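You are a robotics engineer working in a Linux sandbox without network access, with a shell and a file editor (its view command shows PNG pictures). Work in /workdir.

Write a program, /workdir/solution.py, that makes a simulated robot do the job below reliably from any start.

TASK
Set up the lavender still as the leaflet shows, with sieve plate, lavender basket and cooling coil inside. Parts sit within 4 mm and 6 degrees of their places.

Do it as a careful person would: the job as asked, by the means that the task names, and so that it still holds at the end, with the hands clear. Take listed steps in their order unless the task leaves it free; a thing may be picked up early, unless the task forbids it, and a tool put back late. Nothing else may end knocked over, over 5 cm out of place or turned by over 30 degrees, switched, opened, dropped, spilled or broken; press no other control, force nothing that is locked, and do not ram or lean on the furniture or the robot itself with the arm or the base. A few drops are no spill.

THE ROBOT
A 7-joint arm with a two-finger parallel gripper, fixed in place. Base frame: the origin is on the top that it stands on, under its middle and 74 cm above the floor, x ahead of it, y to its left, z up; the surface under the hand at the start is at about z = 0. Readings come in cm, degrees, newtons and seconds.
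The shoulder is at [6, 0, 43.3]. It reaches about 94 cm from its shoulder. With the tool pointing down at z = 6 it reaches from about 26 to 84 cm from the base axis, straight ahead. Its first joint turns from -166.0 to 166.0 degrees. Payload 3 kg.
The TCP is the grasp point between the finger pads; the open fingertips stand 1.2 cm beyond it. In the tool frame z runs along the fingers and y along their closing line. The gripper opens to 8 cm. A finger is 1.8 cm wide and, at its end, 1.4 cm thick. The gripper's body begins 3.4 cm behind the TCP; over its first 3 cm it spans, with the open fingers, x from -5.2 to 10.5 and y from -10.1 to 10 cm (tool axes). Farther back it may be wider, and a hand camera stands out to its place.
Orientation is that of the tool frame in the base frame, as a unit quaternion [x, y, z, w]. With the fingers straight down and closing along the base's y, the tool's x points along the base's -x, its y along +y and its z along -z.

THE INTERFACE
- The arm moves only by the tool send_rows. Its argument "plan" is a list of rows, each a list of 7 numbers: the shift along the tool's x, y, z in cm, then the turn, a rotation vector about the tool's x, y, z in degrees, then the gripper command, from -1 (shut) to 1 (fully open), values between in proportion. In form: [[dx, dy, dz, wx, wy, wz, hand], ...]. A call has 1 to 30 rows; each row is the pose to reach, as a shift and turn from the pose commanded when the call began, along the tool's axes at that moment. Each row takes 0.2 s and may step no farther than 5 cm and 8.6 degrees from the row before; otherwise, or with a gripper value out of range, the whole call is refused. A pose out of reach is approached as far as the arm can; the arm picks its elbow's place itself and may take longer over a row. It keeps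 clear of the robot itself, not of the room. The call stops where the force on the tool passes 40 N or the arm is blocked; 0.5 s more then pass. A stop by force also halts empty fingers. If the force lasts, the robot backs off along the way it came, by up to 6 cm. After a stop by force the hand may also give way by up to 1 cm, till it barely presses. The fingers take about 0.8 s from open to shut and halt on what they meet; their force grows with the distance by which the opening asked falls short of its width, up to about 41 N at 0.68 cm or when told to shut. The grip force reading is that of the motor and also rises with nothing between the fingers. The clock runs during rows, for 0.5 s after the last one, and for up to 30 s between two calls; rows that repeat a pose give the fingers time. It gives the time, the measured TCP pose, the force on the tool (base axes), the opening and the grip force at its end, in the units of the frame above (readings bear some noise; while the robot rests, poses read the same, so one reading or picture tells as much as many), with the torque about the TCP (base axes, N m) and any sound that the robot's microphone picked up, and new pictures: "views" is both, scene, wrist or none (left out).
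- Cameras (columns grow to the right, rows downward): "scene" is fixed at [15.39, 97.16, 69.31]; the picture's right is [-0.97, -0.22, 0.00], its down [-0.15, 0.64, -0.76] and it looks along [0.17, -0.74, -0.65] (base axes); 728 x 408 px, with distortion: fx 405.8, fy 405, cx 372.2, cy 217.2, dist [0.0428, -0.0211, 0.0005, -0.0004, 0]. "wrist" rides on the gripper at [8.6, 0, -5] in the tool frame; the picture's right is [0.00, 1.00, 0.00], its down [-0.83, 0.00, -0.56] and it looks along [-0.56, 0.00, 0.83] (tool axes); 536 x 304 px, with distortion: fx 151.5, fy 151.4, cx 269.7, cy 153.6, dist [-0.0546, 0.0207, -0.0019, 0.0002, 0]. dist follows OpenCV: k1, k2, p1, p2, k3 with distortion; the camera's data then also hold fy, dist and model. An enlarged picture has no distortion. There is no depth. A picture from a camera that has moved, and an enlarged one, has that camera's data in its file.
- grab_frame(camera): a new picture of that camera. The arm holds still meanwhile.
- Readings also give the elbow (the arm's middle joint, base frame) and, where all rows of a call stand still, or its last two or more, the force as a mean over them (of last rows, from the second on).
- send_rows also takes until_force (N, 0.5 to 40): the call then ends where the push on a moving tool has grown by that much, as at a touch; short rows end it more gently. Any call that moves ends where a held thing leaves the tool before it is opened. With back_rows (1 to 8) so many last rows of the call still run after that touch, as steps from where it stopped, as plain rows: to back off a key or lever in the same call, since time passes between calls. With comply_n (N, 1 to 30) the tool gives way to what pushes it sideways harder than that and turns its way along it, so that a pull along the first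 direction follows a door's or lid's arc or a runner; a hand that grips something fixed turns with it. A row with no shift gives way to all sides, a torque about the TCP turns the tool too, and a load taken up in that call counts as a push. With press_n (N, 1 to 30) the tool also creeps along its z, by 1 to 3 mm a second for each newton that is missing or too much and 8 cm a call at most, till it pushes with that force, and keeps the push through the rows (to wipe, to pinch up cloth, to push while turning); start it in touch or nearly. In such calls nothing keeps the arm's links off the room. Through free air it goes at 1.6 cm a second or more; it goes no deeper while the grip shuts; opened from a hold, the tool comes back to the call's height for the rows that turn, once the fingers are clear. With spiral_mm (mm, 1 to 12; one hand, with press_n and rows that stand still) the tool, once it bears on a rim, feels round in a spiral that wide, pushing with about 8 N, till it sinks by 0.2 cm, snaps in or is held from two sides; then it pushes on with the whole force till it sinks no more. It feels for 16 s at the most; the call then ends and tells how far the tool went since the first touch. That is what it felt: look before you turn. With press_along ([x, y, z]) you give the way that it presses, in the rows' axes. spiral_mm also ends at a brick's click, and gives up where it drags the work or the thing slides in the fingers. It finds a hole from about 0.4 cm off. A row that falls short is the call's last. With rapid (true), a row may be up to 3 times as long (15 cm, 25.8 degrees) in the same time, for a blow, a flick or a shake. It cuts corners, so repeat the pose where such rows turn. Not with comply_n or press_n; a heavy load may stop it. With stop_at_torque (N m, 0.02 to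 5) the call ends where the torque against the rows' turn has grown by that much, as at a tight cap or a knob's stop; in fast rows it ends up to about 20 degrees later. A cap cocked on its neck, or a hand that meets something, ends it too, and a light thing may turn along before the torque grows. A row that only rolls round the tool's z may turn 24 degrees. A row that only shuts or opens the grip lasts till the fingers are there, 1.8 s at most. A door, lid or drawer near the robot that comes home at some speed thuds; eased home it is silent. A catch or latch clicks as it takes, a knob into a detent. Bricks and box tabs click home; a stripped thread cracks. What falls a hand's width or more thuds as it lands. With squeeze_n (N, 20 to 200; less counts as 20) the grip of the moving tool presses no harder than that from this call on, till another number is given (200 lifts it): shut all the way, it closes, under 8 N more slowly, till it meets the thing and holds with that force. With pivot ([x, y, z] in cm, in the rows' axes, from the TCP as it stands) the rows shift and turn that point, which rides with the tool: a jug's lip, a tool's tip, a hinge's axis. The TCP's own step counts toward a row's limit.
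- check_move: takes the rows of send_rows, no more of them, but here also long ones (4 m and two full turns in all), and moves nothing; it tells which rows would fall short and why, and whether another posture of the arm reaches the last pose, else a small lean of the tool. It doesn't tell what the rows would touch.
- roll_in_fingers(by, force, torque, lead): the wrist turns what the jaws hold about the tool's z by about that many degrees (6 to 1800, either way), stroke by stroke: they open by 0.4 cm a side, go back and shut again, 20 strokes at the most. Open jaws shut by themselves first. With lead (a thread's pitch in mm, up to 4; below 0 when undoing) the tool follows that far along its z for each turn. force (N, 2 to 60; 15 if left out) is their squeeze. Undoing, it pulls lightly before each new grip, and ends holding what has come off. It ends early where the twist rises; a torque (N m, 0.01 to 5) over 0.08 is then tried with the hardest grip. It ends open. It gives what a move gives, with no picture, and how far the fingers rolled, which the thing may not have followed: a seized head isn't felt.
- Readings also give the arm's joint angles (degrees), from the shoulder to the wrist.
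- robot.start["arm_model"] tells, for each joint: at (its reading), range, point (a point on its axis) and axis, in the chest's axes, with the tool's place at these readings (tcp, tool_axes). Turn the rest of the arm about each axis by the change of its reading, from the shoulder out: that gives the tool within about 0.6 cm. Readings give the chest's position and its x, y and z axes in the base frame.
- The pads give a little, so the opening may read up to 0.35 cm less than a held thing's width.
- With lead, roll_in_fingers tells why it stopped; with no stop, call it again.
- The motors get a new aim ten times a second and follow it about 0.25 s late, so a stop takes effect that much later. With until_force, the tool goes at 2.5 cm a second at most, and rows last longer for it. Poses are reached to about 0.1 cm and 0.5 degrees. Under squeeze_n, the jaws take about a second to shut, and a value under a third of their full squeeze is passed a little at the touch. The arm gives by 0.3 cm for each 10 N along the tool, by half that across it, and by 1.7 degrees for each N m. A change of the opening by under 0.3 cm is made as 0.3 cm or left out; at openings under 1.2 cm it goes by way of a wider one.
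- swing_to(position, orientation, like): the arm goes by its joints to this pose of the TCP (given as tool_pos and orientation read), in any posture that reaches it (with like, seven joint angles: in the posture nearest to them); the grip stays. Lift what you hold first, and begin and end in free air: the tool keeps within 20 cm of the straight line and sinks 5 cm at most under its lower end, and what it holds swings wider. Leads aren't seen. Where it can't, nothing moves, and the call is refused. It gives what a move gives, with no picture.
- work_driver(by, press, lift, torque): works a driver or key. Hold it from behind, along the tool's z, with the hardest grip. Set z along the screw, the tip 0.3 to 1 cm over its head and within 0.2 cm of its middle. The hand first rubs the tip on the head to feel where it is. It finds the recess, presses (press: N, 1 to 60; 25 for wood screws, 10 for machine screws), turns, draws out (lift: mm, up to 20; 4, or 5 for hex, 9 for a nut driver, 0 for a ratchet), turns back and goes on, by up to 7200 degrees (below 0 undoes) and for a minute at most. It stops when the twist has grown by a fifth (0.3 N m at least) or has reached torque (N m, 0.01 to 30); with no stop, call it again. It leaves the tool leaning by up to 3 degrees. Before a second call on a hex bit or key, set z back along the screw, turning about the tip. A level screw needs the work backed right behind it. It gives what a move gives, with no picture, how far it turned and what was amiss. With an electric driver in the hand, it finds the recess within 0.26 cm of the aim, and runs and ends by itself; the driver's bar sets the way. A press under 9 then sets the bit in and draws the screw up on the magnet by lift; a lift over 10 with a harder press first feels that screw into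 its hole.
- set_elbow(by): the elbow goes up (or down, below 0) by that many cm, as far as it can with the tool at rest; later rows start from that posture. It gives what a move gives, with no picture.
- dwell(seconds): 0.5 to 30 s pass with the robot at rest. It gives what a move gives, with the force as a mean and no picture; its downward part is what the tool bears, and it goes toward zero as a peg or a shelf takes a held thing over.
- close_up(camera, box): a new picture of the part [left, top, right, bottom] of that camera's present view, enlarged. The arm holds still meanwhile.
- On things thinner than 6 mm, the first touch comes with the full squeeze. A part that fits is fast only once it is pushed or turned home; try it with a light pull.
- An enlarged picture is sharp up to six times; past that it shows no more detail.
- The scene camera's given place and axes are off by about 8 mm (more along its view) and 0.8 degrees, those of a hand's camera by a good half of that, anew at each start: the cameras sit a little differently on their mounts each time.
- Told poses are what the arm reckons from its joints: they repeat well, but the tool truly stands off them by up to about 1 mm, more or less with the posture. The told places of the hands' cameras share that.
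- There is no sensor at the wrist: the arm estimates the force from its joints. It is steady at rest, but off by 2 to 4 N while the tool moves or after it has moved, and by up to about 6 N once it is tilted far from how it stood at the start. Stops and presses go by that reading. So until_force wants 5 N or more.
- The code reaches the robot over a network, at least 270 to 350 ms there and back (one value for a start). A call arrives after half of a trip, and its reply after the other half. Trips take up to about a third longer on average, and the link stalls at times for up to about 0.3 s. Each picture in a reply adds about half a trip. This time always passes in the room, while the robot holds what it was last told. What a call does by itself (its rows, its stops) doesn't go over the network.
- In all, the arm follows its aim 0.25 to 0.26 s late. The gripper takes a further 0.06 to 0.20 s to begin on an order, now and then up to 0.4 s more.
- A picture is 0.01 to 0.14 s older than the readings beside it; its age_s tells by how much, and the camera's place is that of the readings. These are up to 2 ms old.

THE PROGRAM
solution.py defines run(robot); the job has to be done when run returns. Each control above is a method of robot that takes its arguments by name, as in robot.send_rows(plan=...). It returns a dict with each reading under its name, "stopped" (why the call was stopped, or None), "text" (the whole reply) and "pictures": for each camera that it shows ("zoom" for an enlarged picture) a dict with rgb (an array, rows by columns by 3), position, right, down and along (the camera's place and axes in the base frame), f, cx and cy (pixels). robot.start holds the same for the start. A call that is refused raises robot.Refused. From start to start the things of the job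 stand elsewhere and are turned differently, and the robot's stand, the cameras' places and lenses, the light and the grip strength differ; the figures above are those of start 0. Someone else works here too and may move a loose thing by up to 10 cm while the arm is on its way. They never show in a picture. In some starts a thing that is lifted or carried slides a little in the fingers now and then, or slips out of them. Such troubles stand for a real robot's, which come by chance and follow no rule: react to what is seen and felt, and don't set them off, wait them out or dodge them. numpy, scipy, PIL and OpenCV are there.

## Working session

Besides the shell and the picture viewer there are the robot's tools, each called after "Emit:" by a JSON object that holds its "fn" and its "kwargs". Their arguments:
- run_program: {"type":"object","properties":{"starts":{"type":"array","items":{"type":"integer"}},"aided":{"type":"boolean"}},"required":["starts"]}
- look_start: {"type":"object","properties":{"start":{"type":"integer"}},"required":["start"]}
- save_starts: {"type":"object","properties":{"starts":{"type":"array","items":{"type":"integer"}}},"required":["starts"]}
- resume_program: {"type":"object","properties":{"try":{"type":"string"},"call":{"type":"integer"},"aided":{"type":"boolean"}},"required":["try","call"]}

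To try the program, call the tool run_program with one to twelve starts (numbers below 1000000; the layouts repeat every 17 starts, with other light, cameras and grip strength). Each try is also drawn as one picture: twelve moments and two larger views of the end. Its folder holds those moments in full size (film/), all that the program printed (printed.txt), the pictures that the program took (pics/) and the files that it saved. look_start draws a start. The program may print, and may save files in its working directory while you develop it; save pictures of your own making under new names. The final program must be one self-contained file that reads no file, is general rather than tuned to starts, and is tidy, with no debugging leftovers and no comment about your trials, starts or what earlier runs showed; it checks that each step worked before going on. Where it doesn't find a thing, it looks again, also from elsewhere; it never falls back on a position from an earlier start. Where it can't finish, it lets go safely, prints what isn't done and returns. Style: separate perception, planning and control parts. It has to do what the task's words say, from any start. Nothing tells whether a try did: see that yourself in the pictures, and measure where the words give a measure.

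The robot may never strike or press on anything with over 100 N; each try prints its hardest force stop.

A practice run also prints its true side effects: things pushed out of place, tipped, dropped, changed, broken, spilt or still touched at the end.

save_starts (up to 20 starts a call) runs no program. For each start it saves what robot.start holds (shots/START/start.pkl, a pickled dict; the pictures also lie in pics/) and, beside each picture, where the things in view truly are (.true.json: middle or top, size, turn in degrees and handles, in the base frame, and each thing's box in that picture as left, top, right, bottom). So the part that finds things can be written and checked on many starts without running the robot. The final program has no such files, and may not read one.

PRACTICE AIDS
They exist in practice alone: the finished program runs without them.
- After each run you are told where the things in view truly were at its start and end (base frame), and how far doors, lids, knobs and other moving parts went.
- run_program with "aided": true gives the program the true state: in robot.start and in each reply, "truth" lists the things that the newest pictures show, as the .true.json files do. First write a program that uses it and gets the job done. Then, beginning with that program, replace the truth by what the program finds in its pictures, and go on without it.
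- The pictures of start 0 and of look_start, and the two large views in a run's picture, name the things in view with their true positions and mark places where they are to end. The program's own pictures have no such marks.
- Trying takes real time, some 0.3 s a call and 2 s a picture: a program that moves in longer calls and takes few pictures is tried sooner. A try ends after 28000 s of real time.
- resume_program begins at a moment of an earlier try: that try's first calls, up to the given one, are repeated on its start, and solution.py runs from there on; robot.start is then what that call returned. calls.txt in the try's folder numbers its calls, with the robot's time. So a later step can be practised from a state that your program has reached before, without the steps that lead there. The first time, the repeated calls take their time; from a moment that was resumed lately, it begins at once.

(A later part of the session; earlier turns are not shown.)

```bash
cd /workdir && grep -n -i "forearm" -r runs/044_start216/*.txt | head; sed -n 425,440p runs/044_start216/calls.txt; cat dev/w.py
```

```text
runs/044_start216/log.txt:206: 434  673s   stop send_rows stopped in row 4: the arm was blocked (forearm on something  [-0.1, -0.9, -0.2] [45.51, 15.15, 3.14]
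425 730.8 s send_rows
426 734.4 s send_rows
427 734.8 s close_up
428 736.7 s swing_to
429 737.1 s close_up
430 738.4 s send_rows
431 738.8 s check_move
432 742.5 s send_rows
433 743.0 s check_move
434 744.9 s send_rows
435 746.5 s send_rows
436 750.4 s send_rows
437 750.7 s close_up
438 753.3 s swing_to
439 755.8 s swing_to
440 758.2 s swing_to
# ---------------- development wrapper: logs only ----------------
import pickle, time, traceback, os
np.set_printoptions(precision=2,suppress=True,linewidth=200)
LOGF=open('log.txt','w'); VIEWS=[]; T0=time.time()
def log(*a): print('%4d %4.0fs'%(PX.n,time.time()-T0),*a,file=LOGF,flush=True)
class Proxy:
    def __init__(s,r,start): s.r=r; s.start=start; s.Refused=r.Refused; s.n=0; s.truth={}; s.last=[]; s.force=None
    def __getattr__(s,name):
        f=getattr(s.r,name)
        def call(**k):
            s.n+=1
            try: rep=f(**k)
            except s.r.Refused as e: log('REFUSED',name,str(e)[:30],A.arm.joints.round(),np.round(k.get('like',0))); raise
            s.force=rep.get('force',s.force)
            if rep.get('truth'):
                s.last=rep['truth']
                for t in rep['truth']: s.truth[t['name']]=t
            if rep.get('stopped'): log('  stop',name,str(rep['stopped']).replace('the force on the tool changed by as much as was asked','touch')[:60 if 'as was asked' not in str(rep['stopped']) else 26],rep.get('force'),rep.get('tool_pos'))
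            for line in rep['text'].split('\n'):
                if line.startswith(('sound','heard')) : log('  ',line[:100])
            if name=='check_move' and 'every row' not in rep['text']: log('  check',rep['text'][:200])
            return rep
        return call
def err(t):
    c=[u for u in PX.last if u['name'].endswith(t.name)]
    if not c or t.pose is None: return '-'
    P=apply(t.pose,t.kind.body.corners); m=t.middle if abs(t.pose[2,2])<.99 or t.kind.period else (P.min(0)+P.max(0))/2
    u=min(c,key=lambda u:np.linalg.norm(m-u['centre']))
    return 'err%s tilt %.1f/%s'%((m-u['centre']).round(2),angle_between(t.pose[:3,2],UP),u['tilt'])+(' yaw%.1f'%wrap(heading(t.pose[:3,0])-u['yaw'],t.kind.period) if t.kind.period else '')
def hook(cls,name,after=None,before=None):
    f=getattr(cls,name)
    def g(self,*a,**k):
        if before: before(self,*a,**k)
        t=time.time(); r=f(self,*a,**k)
        if after: after(self,r,time.time()-t,*a,**k)
        return r
    setattr(cls,name,g)
def snap(sc): return [(t.name,None if t.pose is None else t.pose.copy(),t.seated) for t in [sc.stand,*sc.parts,*sc.others]]
def on_tile(e,v,dt,*a,**k):
    if VIEWS: VIEWS[-1].setdefault('after',snap(A.scene))
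    VIEWS.append(dict(n=PX.n,png=cv2.imencode('.png',v.rgb)[1],told=v.told,f=v.f,centre=v.centre,tool=v.tool,opening=e.arm.opening,mount=e.optics.mount,gain=e.optics.gain,before=snap(A.scene),truth=PX.last,joints=e.arm.joints))
hook(Eyes,'tile',on_tile)
FITS=[]
hook(Search,'fitted',lambda s,r,dt,*a,**k: FITS.append(int(100*r.score)))
def on_refit(sc,r,dt,views,t,*a):
    VIEWS[-1].setdefault('refit',[]).append((t.name,t.pose.copy(),r))
    if len(views)<4: log('    refit',t.name,'s%.2f'%r,err(t))
hook(Scene,'refit',on_refit)
hook(Scene,'touch_up',lambda sc,r,dt,v,t: log('    support',t.name,FITS[-1],err(t)))
hook(Scene,'move',None,lambda sc,t,p: log('  MOVED',t.name,'from',t.middle,'to',apply(p,t.kind.body.middle)))
hook(Scene,'examine',lambda sc,r,dt,v,t: (VIEWS[-1].update(after=snap(sc)),log('  EXAMINE',t.name,r,len(v),'views best',max(FITS[-30:],default=0),t.middle,err(t),'%.0fs'%dt)),lambda *a: FITS.clear())
hook(Scene,'guesses',lambda sc,r,dt,v,t,c,rad: rad>10 and log('  GUESSES',t.name,rad,[('%.2f'%f.score,apply(f.pose,t.kind.body.middle).round().tolist()) for f in r[:3]],'%.0fs'%dt))
hook(Arm,'feel_in',lambda a,r,dt,f: log('  FEEL',a.tool[:3,3]),lambda a,f: log('  feel from',a.tool[:3,3]))
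hook(Scene,'sits',lambda sc,r,dt,v,t: (VIEWS[-1].update(after=snap(sc)),log('  sits' if r else '  NOT SITS',FITS[-3:],err(t),'rel',t.pose[:3,3]-sc.seat_of(t)[:3,3])))
hook(Scene,'follow',lambda sc,r,dt,v,t,*a: log('  FOLLOW',t.name,r,t.middle,err(t),'%.0fs'%dt))
def on_obs(a,r,dt,part,sup=(),*x,**k):
    VIEWS[-1].update(after=snap(a.scene),held=part.name)
    d=inverse(a.intended.tool)@a.grasp.tool; e=''
    if sup or k:
        s=part.kind.spun(a.scene.seat_of(part),part.pose); e='toseat %s %.1f'%(part.pose[:3,3]-s[:3,3],gap(s,part.pose)[1])
    log('  held',FITS[:5],'shift',d[:3,3],vector_of(d[:3,:3]).round(1),err(part),e,'w%.2f'%a.arm.opening,'F',PX.force)
hook(Assembler,'observe',on_obs,lambda *a,**k: FITS.clear())
def tilt_of(T): return angle_between(T[:3,2],-UP)
def on_plan(a,p,dt,part): log(' NOPLAN','%.0fs'%dt) if p is None else log(' plan',part.name,'c%.1f(%.1f %.1f)'%(p.cost,p.pick.cost,p.place.cost),'grasp',p.grasp.tool[:3,3],'w',p.grasp.width,'tilts %.0f %.0f'%(tilt_of(p.pick.pose@p.grasp.tool),tilt_of(p.place.pose@p.grasp.tool)),'open',p.pick.opening,p.place.opening,'depth',p.pick.depth,p.place.depth,'%.0fs'%dt)
hook(Assembler,'plan',on_plan)
hook(Planner,'nudge',lambda p,r,dt,*a: log(' NUDGE',r and (r.tool[:3,3],r.way,tilt_of(r.tool)),'%.0fs'%dt))
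hook(Assembler,'insert',None,lambda a,part,v,s: log(' insert' if s else ' PARK',part.name,'c%.1f'%v.cost,v.pose[:3,3],'tilt %.0f'%tilt_of(v.pose@a.grasp.tool),v.joints.round()))
hook(Scout,'travel',lambda s,r,dt,j,*a: np.abs(s.arm.joints-j).max()>6 and log('  posture off',s.arm.joints-j))
hook(Arm,'fingers',lambda a,r,dt,o,**k: not k and abs(a.opening-o)>0.1 and log('  OPENING asked %.2f got %.2f'%(o,a.opening)))
hook(Assembler,'leave',lambda a,r,dt,p,v: log('  left stayed/came',FITS[:2],'open %.2f'%v.opening),lambda *a: FITS.clear())
hook(Scout,'find',None,lambda s,p: log(' FIND',p.name))
def on_survey(s,r,dt):
    sc=s.scene; m=sc.optics.mount; PX.last=list(PX.truth.values())
    log('survey mount',m[:3,3],vector_of(m[:3,:3]),'missing',[t.name for t in sc.missing()])
    for t in sc.things(): log('    ',t.name,t.middle,err(t))
hook(Scout,'survey',on_survey)
def before_install(a,part):
    pickle.dump(dict(start=PX.start,table=a.scene.table,things=snap(a.scene),gain=a.scene.optics.gain,mount=a.scene.optics.mount,asked=a.arm.asked),open('state_%s.pkl'%part.name.replace(' ','_'),'wb'))
    log('=====',part.name)
hook(Assembler,'install',None,before_install)
_print=print
def print(*a,**k):
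    _print(*a,**k)
    if 'file' not in k: log('!!',*a)
KINDS={k.name:k for k in (PARTS_BOARD,LEAFLET,PLANT,PHIAL,WALL)}
RESUME=None; UNTIL=None
try: exec(open('/workdir/dev/cfg.py').read())
except OSError: pass
_run=run; _init=Assembler.__init__
def init(self,robot):
    global A
    A=self; _init(self,robot)
    if RESUME:
        sc=self.scene; sc.optics.gain,sc.optics.mount=S['gain'],S['mount']
        for n,p,seated in S['things']:
            if n in sc.named: sc.named[n].pose,sc.named[n].seated=p,seated
            else: sc.others.append(Thing(KINDS[n],p))
        sc.table=S['table']
        self.arm.read(robot.dwell(seconds=0.5)); self.arm.asked=S['asked']; self.scout.survey=lambda: None
    f=self.install
    def inst(part):
        if part.name==UNTIL: raise KeyboardInterrupt
        if not part.seated: f(part)
    self.install=inst
Assembler.__init__=init
def run(robot):
    global PX,S
    if RESUME: S=pickle.load(open(RESUME,'rb'))
    PX=Proxy(robot,S['start'] if RESUME else {k:v for k,v in robot.start.items()})
    try: _run(PX)
    except KeyboardInterrupt: pass
    except Exception: print(traceback.format_exc()[-900:])
    finally:
        if VIEWS: VIEWS[-1].setdefault('after',snap(A.scene))
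        pickle.dump(VIEWS,open('views.pkl','wb'))
# practice only: let parts topple, to exercise the recovery
TOPPLE=globals().get('TOPPLE',{}); _place=Assembler.place; _done=set()
def place(self,part):
    import zlib
    rng=np.random.default_rng(zlib.crc32((os.path.basename(os.getcwd())+part.name).encode()))
    if part.name not in _done and rng.uniform()<next((p for n,p in TOPPLE.items() if n in part.name),0):
        _done.add(part.name); P=self.scout.planner(part); k=part.kind; part.pose=self.arm.tool@inverse(self.grasp.tool)
        spots=[apply(g.pose,k.body.middle)*(1,1,0) for g in P.parking(k,[],part.pose,0)][::6][:2]
        for tilt in (rng.choice([60,80,100]),60,40,20):
            goals=[Goal(moved(p,s+UP*h),0.0) for h in (1,4,8) for s in spots for p in rng.permutation(k.attitudes(tilt*rng.choice([-1,1]),60))]
            v=P.placing(k,goals,self.grasp,12)
            if v:
                self.scout.travel(v.joints,part,load_of(k,self.grasp)); self.arm.slide(v.pose@self.grasp.tool,5,10.0)
                log('!! TOPPLE',part.name,tilt,v.pose[:3,3]); self.arm.open(min(self.grasp.width+3,8)); self.way_out=[moved(self.arm.tool,v.route.empty)]
                raise Slipped('toppled')
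    return _place(self,part)
Assembler.place=place
```

```bash
cd /workdir && cat src/h_plan.py
```

```text
# ======================================================================
# Planning: free space, grasps, ways in and out, and paths
# ======================================================================

TRAVEL_MARGIN = 2.0
JOINT_MARGIN = 4.5
LEAST_ROOM = 0.12
# How much wider than the part the fingers may open, and the cost of each gap.
PICK_GAPS, RELEASE_GAPS = {2.0: 0.0, 1.0: 0.5, 0.65: 6.0}, {1.2: 0.0, 0.7: 0.6, 0.45: 2.2}
FULL_RESERVE = 1.8  # how far a part in a deep grip can slide down before it leaves the pads
PUSH_GAP, LENS_ROOM = 0.7, 3.0
COSTLIEST, LYING_COST = 35.0, 12.0  # a part that is put down on its side has yet to be stood up
LOOKOUT_HEIGHT = 13.5  # the empty hand comes in above every loose part

Grasp = namedtuple("Grasp", "cost tool width")  # the tool's pose in the part's frame
Goal = namedtuple("Goal", "pose depth cost", defaults=[0.0])  # where a part may be set, and how deep it goes in there
# The tool's offsets at which it is past a seat's mouth, in free air with the part, and in free air without it.
Route = namedtuple("Route", "mouth loaded empty")
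# The part's pose and its depth in the seat there; the way in and out, and the posture in which that way begins.
Visit = namedtuple("Visit", "cost pose depth route joints opening")
Plan = namedtuple("Plan", "cost grasp pick place")
# The hand where a push begins; its way; the offset and posture that it comes from; the part's pose after it.
Push = namedtuple("Push", "tool opening way above joints outcome")


PALM_FIELD, FINGER_FIELD = Field(PALM, 0.2), Field(Body(*fingers_at(0.0).shapes[:3]), 0.08)
HAND_CORNERS = np.concatenate([fingers_at(FULL_OPENING).corners, PALM.corners])


def hand_distance(tool, opening, columns):
    """How far the hand is from the nearest of the points, which are the columns of an array."""
    back = inverse(tool).astype(np.float32)
    own = back[:3, :3] @ columns + back[:3, 3:]
    palm = PALM_FIELD.nearest(own)
    own[1] = np.abs(own[1]) - opening / 2
    return min(palm, FINGER_FIELD.nearest(own))


def columns_of(points):
    return np.ascontiguousarray(points.T, np.float32)


class Space:
    """The things on the table as clouds of points, with the room that the robot has among them."""

    PLINTH_POINTS = PLINTH.surface(1.2)
    PLINTH_COLUMNS = columns_of(PLINTH_POINTS[PLINTH_POINTS[:, 2] < 60])
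    # Balls that cover the arm: the joint whose frame holds the ball, its place in that frame, its radius.
    BALLS = ((2, (4, 0, -12), 7.0), (3, (0, 0, 0), 8.5), (3, (-8, 0, 9), 7.0), (3, (-8, 0, 18), 7.0),
             (4, (0, 4, -11), 7.0), (4, (0, -4, -11), 7.0), (5, (0, 5, 0), 6.5), (5, (0, -5, 0), 6.5),
             (6, (0, 0, -4), 5.5), (6, (0, 0, 1), 5.5))

    def __init__(self, kinematics, things):
        self.kinematics, self.things = kinematics, things
        clouds = [apply(thing.pose, thing.kind.points) for thing in things]
        self.clouds = [columns_of(cloud) for cloud in clouds]
        self.lows = np.array([cloud.min(axis=0) for cloud in clouds]).reshape(-1, 3)
        self.highs = np.array([cloud.max(axis=0) for cloud in clouds]).reshape(-1, 3)
        self.tree = cKDTree(np.concatenate(clouds + [self.PLINTH_POINTS]))

    def hand_room(self, tool, opening, limit=TRAVEL_MARGIN):
        """The room round the hand; the fingertips may come close to the table, and the robot shuns its plinth."""
        corners = apply(tool, HAND_CORNERS)
        low, high = corners.min(axis=0) - limit, corners.max(axis=0) + limit
        if low[2] + limit < 0.08:
            return 0.0
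        room = min(limit, np.min(corners[:, 2] + np.where(HAND_CORNERS[:, 2] > -1, 0.9, -0.3)))
        for k in np.flatnonzero(np.all((self.lows < high) & (self.highs > low), axis=1)):
            room = min(room, hand_distance(tool, opening, self.clouds[k]))
            if room < 0:
                return room
        if low[0] < 16 and low[1] < 23 and high[1] > -14:
            room = min(room, hand_distance(tool, FULL_OPENING, self.PLINTH_COLUMNS) - 0.6)
        return room

    def load_room(self, tool, load, limit=TRAVEL_MARGIN):
        """The room round the points of a held part, which are given in the tool's frame."""
        points = apply(tool, load)
        return min(limit, points[:, 2].min(), self.tree.query(points, distance_upper_bound=limit)[0].min())

    def clearance(self, points):
        """The room round some points, negative if they reach into a thing."""
        low, high = points.min(axis=0) - TRAVEL_MARGIN, points.max(axis=0) + TRAVEL_MARGIN
        near = [self.things[k] for k in np.flatnonzero(np.all((self.lows < high) & (self.highs > low), axis=1))]
        return min(TRAVEL_MARGIN, PLINTH.distance(points).min(),
                   *(thing.kind.bulk.distance(apply(inverse(thing.pose), points)).min() for thing in near))

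    def arm_room(self, joints, limit=TRAVEL_MARGIN):
        frames = self.kinematics.frames(joints)
        centres = np.stack([frames[..., k, :3, :3] @ at + frames[..., k, :3, 3] for k, at, _ in self.BALLS], axis=-2)
        reach = np.minimum(self.tree.query(centres, distance_upper_bound=10 + limit)[0], centres[..., 2])
        return np.minimum((reach - [radius for _, _, radius in self.BALLS]).min(axis=-1), limit)

    def room(self, tool, opening, load, limit=TRAVEL_MARGIN):
        room = self.hand_room(tool, opening, limit)
        return room if load is None or room <= 0 else self.load_room(tool, load, room)


def wedges(kind, hold, tool):
    """Whether the closing fingers would meet a wider piece of the part beyond the stretch that they are to hold."""
    faces = apply(tool, pad_faces(hold.width + 0.08))
    along = apply(inverse(hold.at), faces)[:, 2]
    return np.any((kind.bulk.distance(faces) < 0) & ((along < hold.low) | (along > hold.high)))


@functools.lru_cache(maxsize=None)
def grasps_of(kind, fallen=False):
    """The ways to hold a part, the handiest first. A thin piece of a fallen part may be taken with the fingertips."""
    found, own = [], columns_of(kind.points)
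    tilts = [0] + [sign * t for t in (8, 15, 22, 30, 40, 50, 60, 75, 90, 110, 130, 150) for sign in (-1, 1)] + [180]
    for hold, tilt, back in itertools.product(kind.holds, tilts, (0.0, 0.4, 0.75, 0.95) if fallen else (0.0,)):
        cosine, sine = np.abs(level(tilt)[:2]) + 1e-9
        beyond = (PAD_AHEAD - back) * sine + PAD_ASIDE * cosine  # how far the pads reach past the middle of the piece
        if hold.blind[0] < tilt < hold.blind[1] or back and (back * hold.width > 1.5 or sine < 0.45 or beyond < 0.55):
            continue
        ahead, behind = (min(reach / cosine, PAD_ASIDE / sine) for reach in (PAD_AHEAD - back, PAD_BEHIND + back))
        length = hold.high - hold.low
        for reserve in (0.55, 0.72, *np.arange(0.95, 2.0, 0.25), *np.arange(2.4, length + 0.5, 0.8)):
            overlap = min(reserve, length) - max(reserve - ahead - behind, 0)
            height = hold.high - reserve + ahead if abs(tilt) <= 90 else hold.low + reserve - ahead
            tool = hold.at @ tool_down((0, 0, height), 0, tilt) @ shift(z=-back)
            if (overlap > min(0.5, 0.9 * length) and hand_distance(tool, hold.width + 0.6, own) > 0.1
                    and not wedges(kind, hold, tool) and kind.bulk.distance(apply(tool, [LENS]))[0] > LENS_ROOM):
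                above = np.clip((tool[2, 3] - kind.weight[2]) / 2, -1, 1)
                cost = (hold.cost + min(abs(tilt), 90) / 30 + 0.5 * (1 - above) + 2 * max(min(length, 1.5) - overlap, 0)
                        + 6 * max(FULL_RESERVE - reserve, 0) ** 2 + 6 * back ** 2)
                found.append(Grasp(cost, tool, hold.width))
    return sorted(found, key=lambda grasp: grasp.cost)


def load_of(kind, grasp):
    """Points on the part, in the tool's frame."""
    return apply(inverse(grasp.tool), kind.bulk.surface(1.0))


class Planner:
    """Plans for one part among the other things, from the posture that the arm has now."""

    def __init__(self, kinematics, things, table, joints, failed=()):
        self.kinematics, self.table, self.joints, self.failed = kinematics, table, np.asarray(joints), failed
        self.space = Space(kinematics, things)

    def distance(self, joints):
        """A cost for the way from the present posture."""
        return np.abs((joints - self.joints) / (400, 300, 300, 300, 300, 300, 300)).sum(axis=-1)

    def effort(self, joints):
        return self.kinematics.strain(joints) + self.distance(joints)

    def transfer(self, kind, pose, depth, goals):
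        """The best grasp with which the part can be taken from `depth` deep in a seat and set at one of the goals."""
        best, bound, patience = None, COSTLIEST + max([0] + [goal.cost for goal in goals]), np.inf
        for grasp in grasps_of(kind, lean_of(pose) > 20):
            patience -= 1
            if grasp.cost + 1.0 >= bound or patience < 0:
                break
            pick = self.visit(kind, pose, depth, grasp, min(bound - grasp.cost, COSTLIEST), picking=True)
            place = pick and self.placing(kind, goals, grasp, bound - grasp.cost - pick.cost)
            if place:
                best = Plan(grasp.cost + pick.cost + place.cost, grasp, pick, place)
                bound, patience = best.cost - 0.4, 4 * (pick.cost + place.cost) ** 1.5
        return best

    def placing(self, kind, goals, grasp, bound=np.inf):
        """The best way to set the held part at the first of the goals that it can be taken to."""
        for goal in goals:
            allowed = min(bound - goal.cost, COSTLIEST)
            visit = allowed > 0 and self.visit(kind, goal.pose, goal.depth, grasp, allowed, picking=False)
            if visit:
                return visit._replace(cost=visit.cost + goal.cost)
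        return None

    def regrasp_pays(self, kind, plan, goals):
        """Whether a far better grasp than the plan's would do at the goals, if the part stood free on the table."""
        return any(self.placing(kind, goals, grasp, plan.place.cost + 4) for grasp in grasps_of(kind)
                   if grasp.cost < plan.grasp.cost - 5 and apply(grasp.tool, HAND_CORNERS)[:, 2].min() > 0.1)

    def visit(self, kind, pose, depth, grasp, bound, picking):
        """The best way for the hand to take the part from a pose or to leave it there, if it costs under `bound`."""
        poses = kind.spins(pose)
        tools = np.array(poses) @ grasp.tool
        efforts = np.maximum(*(self.kinematics.least_costs(shift(z=rise) @ tools, self.effort)
                               for rise in (0, depth + 2)))
        gaps = PICK_GAPS if picking else RELEASE_GAPS
        openings = [(cost, min(grasp.width + extra, FULL_OPENING)) for extra, cost in gaps.items()]
        queue = [(effort, k, None, None) for k, effort in enumerate(efforts) if tools[k, 2, 2] < 0.3
                 and not any(close(tools[k], other, 1, 12) for other in self.failed)]
        heapq.heapify(queue)
        best, tries = None, 0
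        while queue and queue[0][0] < bound - 0.2 and tries < (3 if best else 9):
            _, k, cost, opening = heapq.heappop(queue)
            if cost is None:
                cost, opening = min((cost + self.crowding(self.space.hand_room(tools[k], opening, 1.2)), opening)
                                    for cost, opening in openings)
                heapq.heappush(queue, (efforts[k] + cost, k, cost, opening))
                continue
            tries += 1
            for extra, route in self.routes(kind, poses[k], grasp, depth, opening, LOOKOUT_HEIGHT * picking):
                effort, joints = self.postures_along(tools[k], route, picking)
                if cost + extra + effort < bound:
                    bound = cost + extra + effort
                    best = Visit(bound, poses[k], depth, route, joints, opening)
                if effort < efforts[k] + 0.7:
                    break
        return best

    @staticmethod
    def crowding(room):
        return 3.0 * (1.2 - room) ** 2 if room >= LEAST_ROOM else np.inf

    def routes(self, kind, pose, grasp, depth, opening, height):
        """Ways out to free air, with their costs: up out of the seat or aside, then on upward or at a slant.

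        The empty hand goes up to `height`, and a part that might swing down in the fingers gets room to hang."""
        tool, load = pose @ grasp.tool, load_of(kind, grasp)
        own, free = columns_of(apply(pose, kind.points)), TRAVEL_MARGIN + 0.2
        lever = abs(np.cross(apply(pose, kind.weight) - tool[:3, 3], UP) @ tool[:3, 1])
        hanging = np.linalg.norm(load, axis=1).max() + free if lever > 1.5 else 0.0
        outward = heading(tool[:3, 3] - self.kinematics.shoulder)
        aside = 3.5 * level(heading(np.cross(tool[:3, 1], UP)))
        least = min(0.7, self.space.clearance(apply(moved(tool, UP * (depth + 0.8)), load)) - 0.2)
        mouths = [(0.0, UP * (depth + 2.5))] + [(2.0, UP + side * aside) for side in (1, -1) if not depth]
        ways = [(0.0, UP), (0.5, unit(0.3 * UP - tool[:3, 2]))]
        ways += [(0.3 * slant + 0.15 + abs(off) / 200, unit(UP + slant * level(outward + off)))
                 for off in (0, -25, 25, -50, 50) for slant in (0.5, 1.0, 1.7)]
        for (first, mouth), (then, way) in itertools.product(mouths, sorted(ways, key=lambda way: way[0])):
            to_mouth = np.linspace(0 * mouth, mouth, int(np.linalg.norm(mouth)) + 2)[1:]
            tightest, loaded = 1.2, None
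            for offset in [*to_mouth, *np.outer(range(1, 20), way) + mouth]:
                there = moved(tool, offset)
                room, beside = self.space.hand_room(there, opening, free + 0.1), hand_distance(there, opening, own)
                tightest = min(tightest, room)
                if room < LEAST_ROOM or beside < 0.05:
                    break
                if offset[2] < depth + 0.8:
                    continue
                carried = self.space.load_room(there, load, free + 0.1)
                if carried < 0.7 and self.space.clearance(apply(there, load)) < least:
                    break
                if loaded is None and offset[2] >= mouth[2] and min(room, carried) > free and there[2, 3] > hanging:
                    loaded = offset
                if loaded is not None and min(room, beside) > free and offset[2] > max(5.0, height - tool[2, 3]):
                    yield first + then + self.crowding(tightest) / 3, Route(mouth, loaded, offset)
                    break

    def postures_along(self, spot, route, picking):
        """The cost of the arm's postures along a route from a tool pose, and the posture in which to come in."""
        kinematics, outside = self.kinematics, moved(spot, route.empty if picking else route.loaded)
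        inner, outer, last = (kinematics.postures(tool) for tool in (spot, outside, moved(spot, route.empty)))
        if not (len(inner) and len(last) and np.any(kinematics.margin(outer) > JOINT_MARGIN)):
            return np.inf, None
        within = kinematics.strain(inner) + np.where(self.space.arm_room(inner) < 1.0, np.inf, 0)
        hard = np.min(within[:, None] + np.maximum(np.abs(inner[:, None] - outer).max(axis=2) - 30, 0) / 10, axis=0)

        def cost(joints):
            nearest = np.argmin(np.abs(joints[:, None, 3:] - outer[:, 3:]).max(axis=2)
                                + 0.1 * np.abs(joints[:, None, 2] - outer[:, 2]), axis=1)
            own = kinematics.strain(joints)
            return np.maximum(own, hard[nearest]) + 0.2 * own + self.distance(joints) + self.ban(joints)

        joints = kinematics.best(outside, cost)
        return cost(joints[None])[0], joints

    def ban(self, joints):
        """An infinite cost for the postures that the arm cannot swing to."""
        free = (self.kinematics.margin(joints) > JOINT_MARGIN) & (self.space.arm_room(joints) >= TRAVEL_MARGIN)
        return np.where(free, 0, np.inf)

    def overhang(self, spots):
        """How far each spot lies outside of what is known to be table."""
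        return np.maximum(np.max(spots[:, :2] @ self.table[:, :2].T + self.table[:, 2], axis=1), 0)

    def roominess(self, spots):
        """For each spot of the table, how well the hand could work there."""
        beside = [np.minimum(self.space.tree.query(spots * (1, 1, 0) + UP * z)[0], most)
                  for z, most in ((1, 9), (8, 14), (17, 14))]
        awkward = np.maximum(np.abs(np.hypot(spots[:, 0], spots[:, 1]) - 50) - 13, 0) / 3
        return np.mean(beside, axis=0) - awkward - 2 * self.overhang(spots)

    def parking(self, kind, holes, found, rounds):
        """Goals for setting a part down, in order to take it anew: the holes, then the roomiest spots of the table.

        The more upright, the better; the more `rounds` it has been parked, the worse to leave it tilted as `found`."""
        spots = np.array([level(a) * r for a in range(-100, 101, 3) for r in range(32, 69, 2)])
        spots, avoid = spots[self.overhang(spots) == 0], apply(found, kind.body.middle)
        merit = self.roominess(spots) - np.linalg.norm(spots - avoid, axis=1) / 30
        merit[np.linalg.norm(spots - avoid, axis=1) < 8] = -np.inf
        chosen = []
        for spot in spots[np.argsort(-merit)]:
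            if len(chosen) < 2 and all(np.linalg.norm(spot - other) > 10 for other in chosen):
                chosen.append(spot)
        goals = [Goal(hole, HOLE_DEPTH) for hole in holes]
        if not kind.round:
            jutting = kind.points[np.hypot(*kind.points[:, :2].T) > 5]
            poses = [hole @ turn(z=a) for hole in holes for a in range(30, 360, 30)]
            goals += [Goal(pose, HOLE_DEPTH, 4.0) for pose in poses if self.space.clearance(apply(pose, jutting)) > 0.5]
        for tilt, spot in itertools.product(kind.downs, chosen):
            cost = LYING_COST * ((abs(tilt) - kind.downs[0]) / 90 + rounds * (abs(tilt) > max(lean_of(found) - 20, 0)))
            poses = [moved(turn(z=heading(spot) + 130 * rounds) @ pose, spot) for pose in kind.attitudes(tilt, 60)]
            goals += [Goal(pose, 0.0, cost) for pose in poses if self.space.clearance(apply(pose, kind.points)) > 1.0]
        spins = range(0, 360, 30) if kind.dial else [0]
        return [goal._replace(pose=goal.pose @ turn(z=spin)) for goal in goals for spin in spins]

    def nudge(self, kind, pose):
        """The push with the fingers that leaves the most room for taking a part, or None."""
        points, weight = apply(pose, kind.points), apply(pose, kind.weight)
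        flat = (points - weight) * (1, 1, 0)
        spread = np.sum(flat ** 2, axis=1).mean()
        grasps = grasps_of(kind, lean_of(pose) > 20)
        hands = [(spin @ grasp.tool, min(grasp.width + 1, FULL_OPENING)) for grasp in grasps
                 if grasp.cost < grasps[0].cost + 8 for spin in kind.spins(pose)]
        hands = [hand for hand in hands if hand[0][2, 2] < -0.5 and apply(hand[0], HAND_CORNERS)[:, 2].min() > 0.1]
        hands = hands[::len(hands) // 150 + 1]

        def motion(lever, way):
            share = spread / (spread + lever @ lever)
            spin = math.degrees(np.cross(lever, way)[2] * share / spread)
            return nudged(np.eye(4), (*way * share, 0, 0, spin), weight)

        def merit(lever, way):
            move = motion(lever, way)
            access = max([0.0] + [self.space.hand_room(move @ tool, opening) for tool, opening in hands])
            return 3 * access + self.roominess(apply(move, [weight]))[0] - np.linalg.norm(way) / 10

        def tightest(lever, way):
            return min(self.space.clearance(apply(motion(lever, k / 6 * way), points[::3])) for k in range(1, 7))

        trials = [(np.zeros(3), level(a) * length) for a in range(0, 360, 15) for length in (3, 6, 9, 12)]
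        trials += [(level(a + side) * (extent - inset), level(a) * length)
                   for a, side, length, inset in itertools.product(range(0, 360, 15), (90, -90), (2, 3.5), (1.2, 2.8))
                   if (extent := np.max(flat @ level(a + side))) > 4.5]
        least, now = min(0.5, self.space.clearance(points) - 0.15), merit(*np.zeros((2, 3)))
        rated = [(merit(lever, way), lever, way) for lever, way in trials if tightest(lever, way) > least]
        pushes = (self.pushing(columns_of(points), weight + lever, way, motion(lever, way) @ pose)
                  for rating, lever, way in sorted(rated, key=lambda entry: -entry[0]) if rating > now)
        return next(filter(None, pushes), None)

    def pushing(self, own, aim, way, outcome):
        """How the shut hand, or one finger of the open hand, can push a part's points along a way through `aim`."""
        ahead, tilts, heights = unit(way), (0, -13, 13, -26, 26, -40, 40, -55, -68), (-0.5, 0.0, 0.5, 1.3, 2.1)
        stroke, behind = way + PUSH_GAP * ahead, aim + ahead * (np.min((own.T - aim) @ ahead) - 2.0)
        for side, tilt, height, yaw in itertools.product((0, 1, -1), tilts, heights, range(0, 360, 15)):
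            opening = abs(side) * FULL_OPENING
            tool = tool_down(behind + UP * height, heading(way) + yaw, tilt) @ shift(y=side * (opening / 2 + 0.7))
            if hand_distance(tool, opening, own) < 0.2 or self.space.hand_room(moved(tool, ahead), opening) < -1.5:
                continue
            for _ in range(8):
                tool = moved(tool, ahead * min(hand_distance(tool, opening, own), 2.0))
            palm = PALM_FIELD.nearest(columns_of(apply(inverse(tool), own.T)))
            if hand_distance(tool, opening, own) > 0.1 or palm < 0.5:
                continue
            tool = moved(tool, -PUSH_GAP * ahead)
            if (self.roomy(tool, opening, stroke) and not any(close(tool, other, 1, 12) for other in self.failed)
                    and (above := self.way_down(tool, opening, stroke, own)) is not None):
                joints = self.kinematics.best(moved(tool, above), lambda joints: self.effort(joints) + self.ban(joints))
                if joints is not None and self.ban(joints) == 0:
                    return Push(tool, opening, stroke, above, joints, outcome)
        return None

    def roomy(self, tool, opening, way):
        """Whether the hand has room all along a way."""
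        return all(self.space.hand_room(moved(tool, share * way), opening) > 0.3 for share in np.linspace(0, 1, 16))

    def way_down(self, tool, opening, stroke, own):
        """An offset from which the hand can come down past the part's points to push, and leave again; or None."""
        end, back = moved(tool, stroke), -tool[:3, 2]
        for above in (rise * way for rise in (LOOKOUT_HEIGHT, 24) for way in (UP, back, unit(UP + back))):
            tools = [tool, end, moved(tool, above), moved(end, above)]
            descent = (moved(tool, share * above) for share in np.linspace(0, 0.5, 16))
            if (self.space.hand_room(tools[2], FULL_OPENING) >= TRAVEL_MARGIN
                    and self.space.hand_room(tools[3], FULL_OPENING) > 1
                    and all(hand_distance(there, opening, own) > 0.25 for there in descent)
                    and self.roomy(tool, opening, above) and self.roomy(end, opening, above)
                    and self.kinematics.least_costs(tools, self.exposure).max() < 6):
                return above
        return None

    def exposure(self, joints):
        """The strain of postures, which is infinite where the arm would touch something."""
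        return self.kinematics.strain(joints) + np.where(self.space.arm_room(np.nan_to_num(joints)) < 1.0, np.inf, 0)

    def lookout(self, point, distance, yaws):
        """The handiest posture from which the camera sees a point, facing one of these ways; or None."""
        tools = [tool_down((0, 0, 0), yaw, tilt) for yaw in yaws for tilt in (0, -15, 15, -30)]
        tools = [moved(tool, point - apply(tool, LENS + distance * CLEAR_SIGHT)) for tool in tools]
        efforts = self.kinematics.least_costs(tools, self.effort) + np.tile((0, 0.2, 0.2, 0.5), len(yaws))
        for k in np.argsort(efforts)[:np.sum(efforts < 8)]:
            if self.space.hand_room(tools[k], FULL_OPENING, 2.8) >= 2.8:
                joints = self.kinematics.best(tools[k], lambda joints: self.effort(joints) + self.ban(joints))
                if joints is not None and self.effort(joints) + self.ban(joints) < 9:
                    return joints
        return None


class Router:
    """Finds ways for the arm through free air, from its present posture, with the points of a held part if any."""

    SWEEP = np.array([0.6, 0.6, 0.3, 0.5, 0.25, 0.25, 0.12])  # about how far a degree of each joint moves the hand
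    STRIDE = np.array([10, 12, 10, 7, 20, 14, 25])

    def __init__(self, space, joints, opening, load):
        self.space, self.kinematics = space, space.kinematics
        self.joints, self.opening, self.load = joints, opening, load
        self.tool = self.kinematics.tool(joints)
        self.room_here, self.arm_room_here = space.room(self.tool, opening, load), space.arm_room(joints)

    def path(self, goal):
        """Postures through which the arm can swing to the posture `goal`, or None."""
        if self.free(self.joints, goal):
            return [goal]
        free = functools.lru_cache(None)(lambda first, last: self.free(np.array(first), np.array(last)))
        ends = [self.escapes(self.joints), self.escapes(goal)]
        for (_, first), (_, last) in sorted(itertools.product(*ends), key=lambda pair: pair[0][0] + pair[1][0]):
            stops = [tuple(posture) for posture in (self.joints, first, last, goal)]
            if free(*stops[:2]) and free(*stops[2:]) and free(*stops[1:3]):
                return self.shortened([self.joints, first, last, goal])
        return self.detour(goal)

    def escapes(self, joints):
        """The posture itself and others above it, with their costs."""
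        tool, found = self.kinematics.tool(joints), [(0.0, joints)]
        outward = level(heading(tool[:3, 3] - self.kinematics.shoulder))
        for rise, out in itertools.product((0, 5, 10, 16, 23, 32, 42), (0, -9, 9, -20, 18)):
            if (rise or out) and tool[2, 3] + rise < 62:
                other = self.kinematics.nearest(moved(tool, rise * UP + out * outward), joints, 40)
                if other is not None and self.kinematics.margin(other) > JOINT_MARGIN:
                    found.append((rise + abs(out) / 2 + np.abs(other - joints).max() / 20, other))
        return found

    def detour(self, goal, rounds=900):
        """Grow random chains of postures from both ends, favouring high ones, till two of them can be joined."""
        random = np.random.default_rng(0)
        trees = [[self.joints]], [[goal]]
        for k in range(rounds):
            own, other = trees[k % 2], trees[1 - k % 2]
            heights = np.minimum(self.kinematics.tool(np.array([chain[-1] for chain in own]))[:, 2, 3], 50)
            chain = own[np.argmax(heights + random.gumbel(size=len(own)) * 6)]
            posture = np.clip(chain[-1] + random.normal(size=7) * self.STRIDE * random.uniform(0.3, 1.3),
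                              self.kinematics.low + JOINT_MARGIN, self.kinematics.high - JOINT_MARGIN)
            if self.free(chain[-1], posture):
                own.append(chain + [posture])
                for near in sorted(other, key=lambda end: np.abs(end[-1] - posture) @ self.SWEEP)[:2]:
                    if self.free(posture, near[-1]):
                        return self.shortened((own[-1] + near[::-1])[::-1 if k % 2 else 1])
        return None

    def shortened(self, stops):
        """The stops after the first, without those that can be skipped."""
        if len(stops) == 1:
            return []
        k = next(k for k in range(len(stops) - 1, 0, -1) if k == 1 or self.free(stops[0], stops[k]))
        return [stops[k]] * bool(np.any(stops[k] != stops[0])) + self.shortened(stops[k:])

    def free(self, first, last):
        """Whether the joints can go straight from one posture to the other; less room will do near a tight start."""
        count = int(np.abs(last - first) @ self.SWEEP / 1.2) + 2
        joints = np.linspace(first, last, count)
        tools = self.kinematics.tool(joints)
        gone = np.linalg.norm(tools[:, :3, 3] - self.tool[:3, 3], axis=1)
        needed = np.minimum(TRAVEL_MARGIN, self.room_here - 0.2 + gone / 8) - 0.01
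        arm_needs = np.minimum(needed - 1.0, self.arm_room_here - 0.2 + gone / 16)
        order = sorted(range(count), key=lambda k: (k % 8 > 0, k % 2))
        return bool(np.all(tools[:, 2, 2] < 0.4)
                    and all(self.space.room(tools[k], self.opening, self.load) >= needed[k] for k in order)
                    and np.all(self.space.arm_room(joints) >= arm_needs))
```

```bash
cd /workdir && cat src/k_job.py
```

```text
# ======================================================================
# Control: the job
# ======================================================================

class Assembler:
    """Takes the parts one by one to their seats."""

    SQUEEZE = 45.0
    MOST_STEPS = 20

    def __init__(self, robot):
        self.scout = Scout(robot)
        self.arm, self.eyes, self.scene = self.scout.arm, self.scout.eyes, self.scout.scene
        self.grasp = self.intended = None  # how the part sits in the fingers, and how it was meant to
        self.aim = None  # the tool pose that the hand is making for
        self.origin = None  # the visit at which the held part was taken, and the tool's pose then
        self.parked = []
        self.way_out = []  # tool poses that lead back to free air

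    def assemble(self):
        self.scout.survey()
        for _ in range(2 * len(PARTS)):
            if not self.scene.unseated():
                self.scout.inspect()
            if not self.scene.unseated():
                return
            part = self.scene.unseated()[0]
            try:
                self.install(part)
            except Trouble:
                self.let_go(part)
                raise

    def install(self, part):
        """Seat a part; after a mishap, find it and try anew, unless an earlier part needs seeing to first."""
        lost, fallen, missed = part.pose is None, False, []
        self.scout.failed.clear()
        for _ in range(self.MOST_STEPS):
            try:
                self.back_out()
                if lost and not self.scout.find(part):
                    break
                if fallen:
                    self.scout.inspect()
                lost = fallen = False
                if part not in self.scene.unseated()[:1]:
                    return
                self.step(part)
            except Trouble as trouble:
                print(f"{part.name}: {trouble}")
                lost = lost or isinstance(trouble, Lost)
                if isinstance(trouble, Slipped):
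                    self.note_fall(part)
                    fallen = True
                elif self.aim is not None:
                    if isinstance(trouble, Blocked) or any(close(self.aim, aim, 1, 12) for aim in missed):
                        self.scout.failed.append(self.aim)
                    missed.append(self.aim)
                self.aim = None
        raise Trouble(f"the {part.name} " + ("is not to be seen" if part.pose is None else "could not be seated"))

    def step(self, part):
        """Do what comes next for a part: set it down, take it, or make room for the hand."""
        if self.grasp is not None:
            self.place(part)
        elif plan := self.approach(part):
            self.pick(part, plan)
        else:
            self.nudge(part)

    def note_fall(self, part):
        """Expect a part that has left the fingers right below them."""
        part.pose, self.grasp = self.arm.tool @ inverse(self.grasp.tool), None
        seat = part.kind.spun(self.scene.seat_of(part), part.pose)
        drop = corners_of(part)[:, 2].min() - ground_under(part.middle, self.scene.things())
        part.pose = seat if math.dist(part.pose[:2, 3], seat[:2, 3]) < 2.5 else moved(part.pose, -UP * drop)

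    def back_out(self):
        while self.way_out:
            if not close(self.arm.tool, self.way_out[0], 0.15, 1.0):
                self.arm.slide(self.way_out[0], touch=20.0)
            self.way_out.pop(0)

    def creep(self, target):
        """Slide to a tool pose, and stop at a touch."""
        if not close(self.arm.tool, target, 0.06, 0.5):
            reachable = close(self.arm.tool, target, 1.0, 3.0) or self.arm.can_slide(target)
            if not (reachable and self.arm.slide(target, touch=9.0)):
                raise Blocked("the hand's way is blocked")

    # ---- picking ----

    def plan(self, part):
        """A plan that takes the part to its seat, or else to a place where it can be gripped better; or None."""
        planner, kind, depth = self.scout.planner(part), part.kind, self.scene.depth_of(part)
        goals = [Goal(self.scene.seat_of(part), kind.depth)]
        direct = planner.transfer(kind, part.pose, depth, goals)
        if direct is None and self.parked.count(part) > 1 and self.scout.failed:
            self.scout.failed.clear()
            return self.plan(part)
        if direct and (part in self.parked or not planner.regrasp_pays(kind, direct, goals)):
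            return direct
        return planner.transfer(kind, part.pose, depth, self.parking(planner, part)) or direct

    def parking(self, planner, part):
        holes = [hole for hole in self.scene.holes_for(part.kind) if gap(hole, part.pose)[0] > 2]
        return planner.parking(part.kind, holes, part.pose, self.parked.count(part))

    def approach(self, part):
        """Bring the hand over the part, planning anew as long as things there are found to have moved."""
        for _ in range(4):
            plan, near = self.plan(part), self.scene.loose_near(part, 25.0)
            if plan is None:
                return None
            before = {thing: thing.pose for thing in [part, *near]}
            self.aim = plan.pick.pose @ plan.grasp.tool
            self.arm.open(min(self.arm.asked, plan.pick.opening))
            self.scout.travel(plan.pick.joints)
            self.arm.open(plan.pick.opening)
            wide = self.eyes.tile()
            self.scene.refresh([wide], near)
            if self.scene.refit([self.eyes.on(corners_of(part), 2.0)], part) < PLAUSIBLE:
                if not self.scene.follow([wide], part):
                    raise Lost("it is not where it was")
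            elif all(thing.kind.alike(thing.pose, pose, 0.7, 6) for thing, pose in before.items()):
                return plan
        raise Trouble("things keep moving")

    def nudge(self, part):
        """Make sure that a part which cannot be taken lies as it seems to; if so, push it to a roomier place."""
        arm, seemed = self.arm, part.pose
        if not self.scout.verify(part, seemed):
            raise Lost("it is not where it was")
        if part.seated or not part.kind.alike(seemed, part.pose, 0.7, 6):
            return
        push = self.scout.planner(part).nudge(part.kind, part.pose)
        if push is None:
            self.scout.failed.clear()
            raise Trouble("there is no way to get at it")
        self.aim, seen = push.tool, part.pose
        self.scout.travel(push.joints)
        self.scene.refresh([self.eyes.tile()], [part, *self.scene.loose_near(part, 25.0)])
        if not part.kind.alike(seen, part.pose, 0.7, 6):
            raise Trouble("it has moved")
        arm.open(push.opening)
        self.way_out = [moved(push.tool, push.above)]
        self.creep(push.tool)
        arm.slide(moved(push.tool, push.way), 2.0, 9.0)
        part.pose = between(part.pose, push.outcome, gap(arm.tool, push.tool)[0] / np.linalg.norm(push.way))
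        self.way_out = [moved(arm.tool, offset - unit(push.way)) for offset in (0, push.above)]
        raise Lost("it had to be pushed to where the hand has room")

    def pick(self, part, plan):
        grasp, visit, route = plan.grasp, plan.pick, plan.pick.route

        def spot(offset):
            return moved(part.kind.spun(part.pose, visit.pose) @ grasp.tool, offset)

        self.way_out = [spot(route.empty)]
        self.creep(spot(route.mouth))
        seen, views = part.pose, [self.eyes.on(corners_of(part))]
        if self.scene.search(views, part).share_in_view(part.kind, seen) > 0.5:
            if self.scene.refit(views, part) < FAINT or not part.kind.alike(seen, part.pose, 0.7, 6):
                raise Trouble("it is not under the hand")
        self.way_out = [spot(route.mouth), spot(route.empty)]
        self.creep(spot(route.mouth))
        self.creep(spot(0))
        self.intended = grasp
        self.draw_out(grasp, visit, spot(0))

    def draw_out(self, grasp, visit, tool):
        """Grip the part between the fingers, and take it from this tool pose to free air."""
        if not self.arm.grip(grasp.width, self.SQUEEZE):
            self.arm.open(visit.opening)
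            raise Lost("the fingers did not get hold of it")
        self.grasp, self.origin = grasp, (visit, tool)
        self.way_out = [moved(tool, visit.route.mouth), moved(tool, visit.route.loaded)]
        self.back_out()

    # ---- placing ----

    def observe(self, part, supports=(), expected=0.4):
        """Measure how the part sits in the fingers, and where the things are that it is to stand on.

        Tells whether the first of those things is seen."""
        scene, tool = self.scene, self.arm.tool
        part.pose = tool @ inverse(self.grasp.tool)
        mouths = [corners[corners[:, 2] > corners[:, 2].max() - 3] for corners in map(corners_of, supports)
                  if np.ptp(corners[:, :2], axis=0).max() < 20]
        if supports:
            mouths.append(apply(scene.seat_of(part), part.kind.body.corners))
        views = [self.eyes.on(np.concatenate([corners_of(part), *mouths]))]
        find = scene.search(views, part).in_hand(part.kind, part.pose, expected)
        if find.score < min(expected, PLAUSIBLE):
            find = unless_beaten(find, scene.hunt([self.eyes.tile()], part).swung(part.kind, part.pose), 1.4)
        part.pose = find.pose
        self.grasp = self.grasp._replace(tool=inverse(part.pose) @ tool)
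        return all([scene.touch_up(views, thing) for thing in supports][:1])

    def place(self, part):
        """Set the held part in its seat; where the grasp is not fit for that, put it down to take it anew."""
        regripped = abs(self.arm.opening - self.grasp.width) > 0.45
        if regripped:
            self.grasp = self.grasp._replace(width=self.arm.opening + 0.1)
        self.observe(part, expected=1.0 if regripped else 0.4)
        goals = [Goal(self.scene.seat_of(part), part.kind.depth)]
        visit = self.scout.planner(part).placing(part.kind, goals, self.grasp_for_planning())
        if visit is None:
            self.park(part)
            if lean_of(part.pose) > 8:
                raise Lost("it had to be put down tilted, and may have settled otherwise")
            return
        self.insert(part, visit, self.scene.supports(part))
        self.leave(part, visit)
        if not self.scene.sits([self.eyes.on(corners_of(part), 2.0)], part):
            raise Lost("it is not clearly seen in its seat")

    def park(self, part):
        planner = self.scout.planner(part)
        visit = planner.placing(part.kind, self.parking(planner, part), self.grasp_for_planning())
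        if visit is None:
            self.put_back(part)
            raise Lost("there was no place to put it but where it came from")
        self.insert(part, visit, [])
        self.leave(part, visit)
        self.parked.append(part)

    def put_back(self, part):
        """Set the part down where it was taken; that grip is not to be tried again."""
        arm, (visit, tool) = self.arm, self.origin
        if not close(arm.tool, moved(tool, visit.route.loaded), 3, 10):
            self.scout.travel(visit.joints, part, load_of(part.kind, self.grasp))
        for offset in (visit.route.loaded, visit.route.mouth, -UP):
            if not arm.slide(moved(tool, offset), touch=8.0):
                break
        part.pose = arm.tool @ inverse(self.grasp.tool)
        self.scout.failed.append(tool)
        self.leave(part, visit)

    def grasp_for_planning(self):
        """The grasp as it was meant, unless it has come out otherwise by more than the plans allow for."""
        same = self.grasp.width == self.intended.width and close(self.grasp.tool, self.intended.tool, 0.35, 4)
        return self.intended if same else self.grasp

    def insert(self, part, visit, supports):
        """Carry the part to its goal, line it up at the mouth and lower it."""
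        arm, scene, route = self.arm, self.scene, visit.route

        def spot(offset):
            goal = scene.seat_of(part) if supports else visit.pose
            return moved(part.kind.spun(goal, visit.pose) @ self.grasp.tool, offset)

        self.aim = visit.pose @ self.grasp_for_planning().tool
        self.scout.travel(visit.joints, part, load_of(part.kind, self.grasp))
        planned = spot(0)
        if not self.observe(part, supports) or self.scout.failed:
            scene.refresh([self.eyes.tile()], scene.loose_near(part, 25.0) if self.scout.failed else [scene.stand])
        if not close(planned, spot(0), 0.8, 6):
            raise Trouble("it has moved in the fingers, or its seat has")
        self.way_out = [spot(route.loaded)]
        self.creep(spot(route.loaded))
        self.creep(spot(route.mouth))
        self.way_out = [spot(route.mouth), spot(route.loaded)]
        for height in [visit.depth + 0.7] + [1.2] * (visit.depth > 3):
            for _ in range(3):
                self.creep(spot(UP * height))
                self.observe(part, supports, 0.0)
                if close(arm.tool, spot(UP * height), 0.12, 1.5):
                    break
        self.lower(part, spot, visit.depth)

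    def lower(self, part, spot, depth):
        """Lower the part till it bears on something; if that is the rim of its seat, feel for the way in."""

        def shortfall():
            self.observe(part, expected=0.0)
            return self.arm.tool[2, 3] - spot(0)[2, 3]

        if self.arm.slide(spot(-UP * (1.2 if depth else 2.5)), 0.8, 8.0):
            raise Blocked("nothing is felt under it")
        short, leeway = shortfall(), min(depth / 2, 0.7) or 0.7
        if short > leeway and depth:
            self.arm.feel_in(14.0)
            short = shortfall()
        if short > leeway or depth and short < -0.6:
            raise Trouble(f"it stopped {abs(short):.1f} cm from its place")

    def leave(self, part, visit):
        """Let go and draw back. A part that comes along with the fingers is taken down and gripped anew."""
        arm, route, grasp, down = self.arm, visit.route, self.grasp, self.arm.tool
        self.grasp, self.way_out = None, [moved(down, route.mouth), moved(down, route.empty)]
        arm.release(visit.opening, grasp.width)
        arm.slide(self.way_out[0], touch=20.0)
        along = arm.tool @ inverse(grasp.tool)
        search = self.scene.search([self.eyes.on(apply(along, part.kind.body.corners), 3.0)], part)
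        stayed, came = (search.fitted(part.kind, pose, SLID, arm.tool).score for pose in (part.pose, along))
        if came > max(PLAUSIBLE, 2 * stayed):
            arm.slide(down, touch=8.0)
            self.draw_out(grasp, visit, down)
            raise Trouble("it came along with the fingers")
        self.back_out()

    # ---- ending ----

    def let_go(self, part):
        """Put down what is held, and take the hand away."""
        with contextlib.suppress(Trouble):
            self.back_out()
            if self.grasp is not None:
                self.scout.failed.clear()
                self.park(part)
        with contextlib.suppress(Trouble):
            if self.arm.held_width is not None:
                self.way_out.insert(0, self.arm.tool)
                self.arm.slide(moved(self.arm.tool, -UP * self.arm.tool[2, 3]), touch=8.0)
                self.arm.open(min(self.arm.opening + 1.2, FULL_OPENING))
            self.back_out()
            self.arm.slide(moved(self.arm.tool, UP * 6.0))


def run(robot):
    assembler = Assembler(robot)
    try:
        assembler.assemble()
    except (Trouble, robot.Refused) as trouble:
        print(f"Stopped: {trouble}.")
    undone = [part.name for part in assembler.scene.unseated()]
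    print(f"Not in place: {', '.join(undone)}." if undone else "The still is set up.")
```

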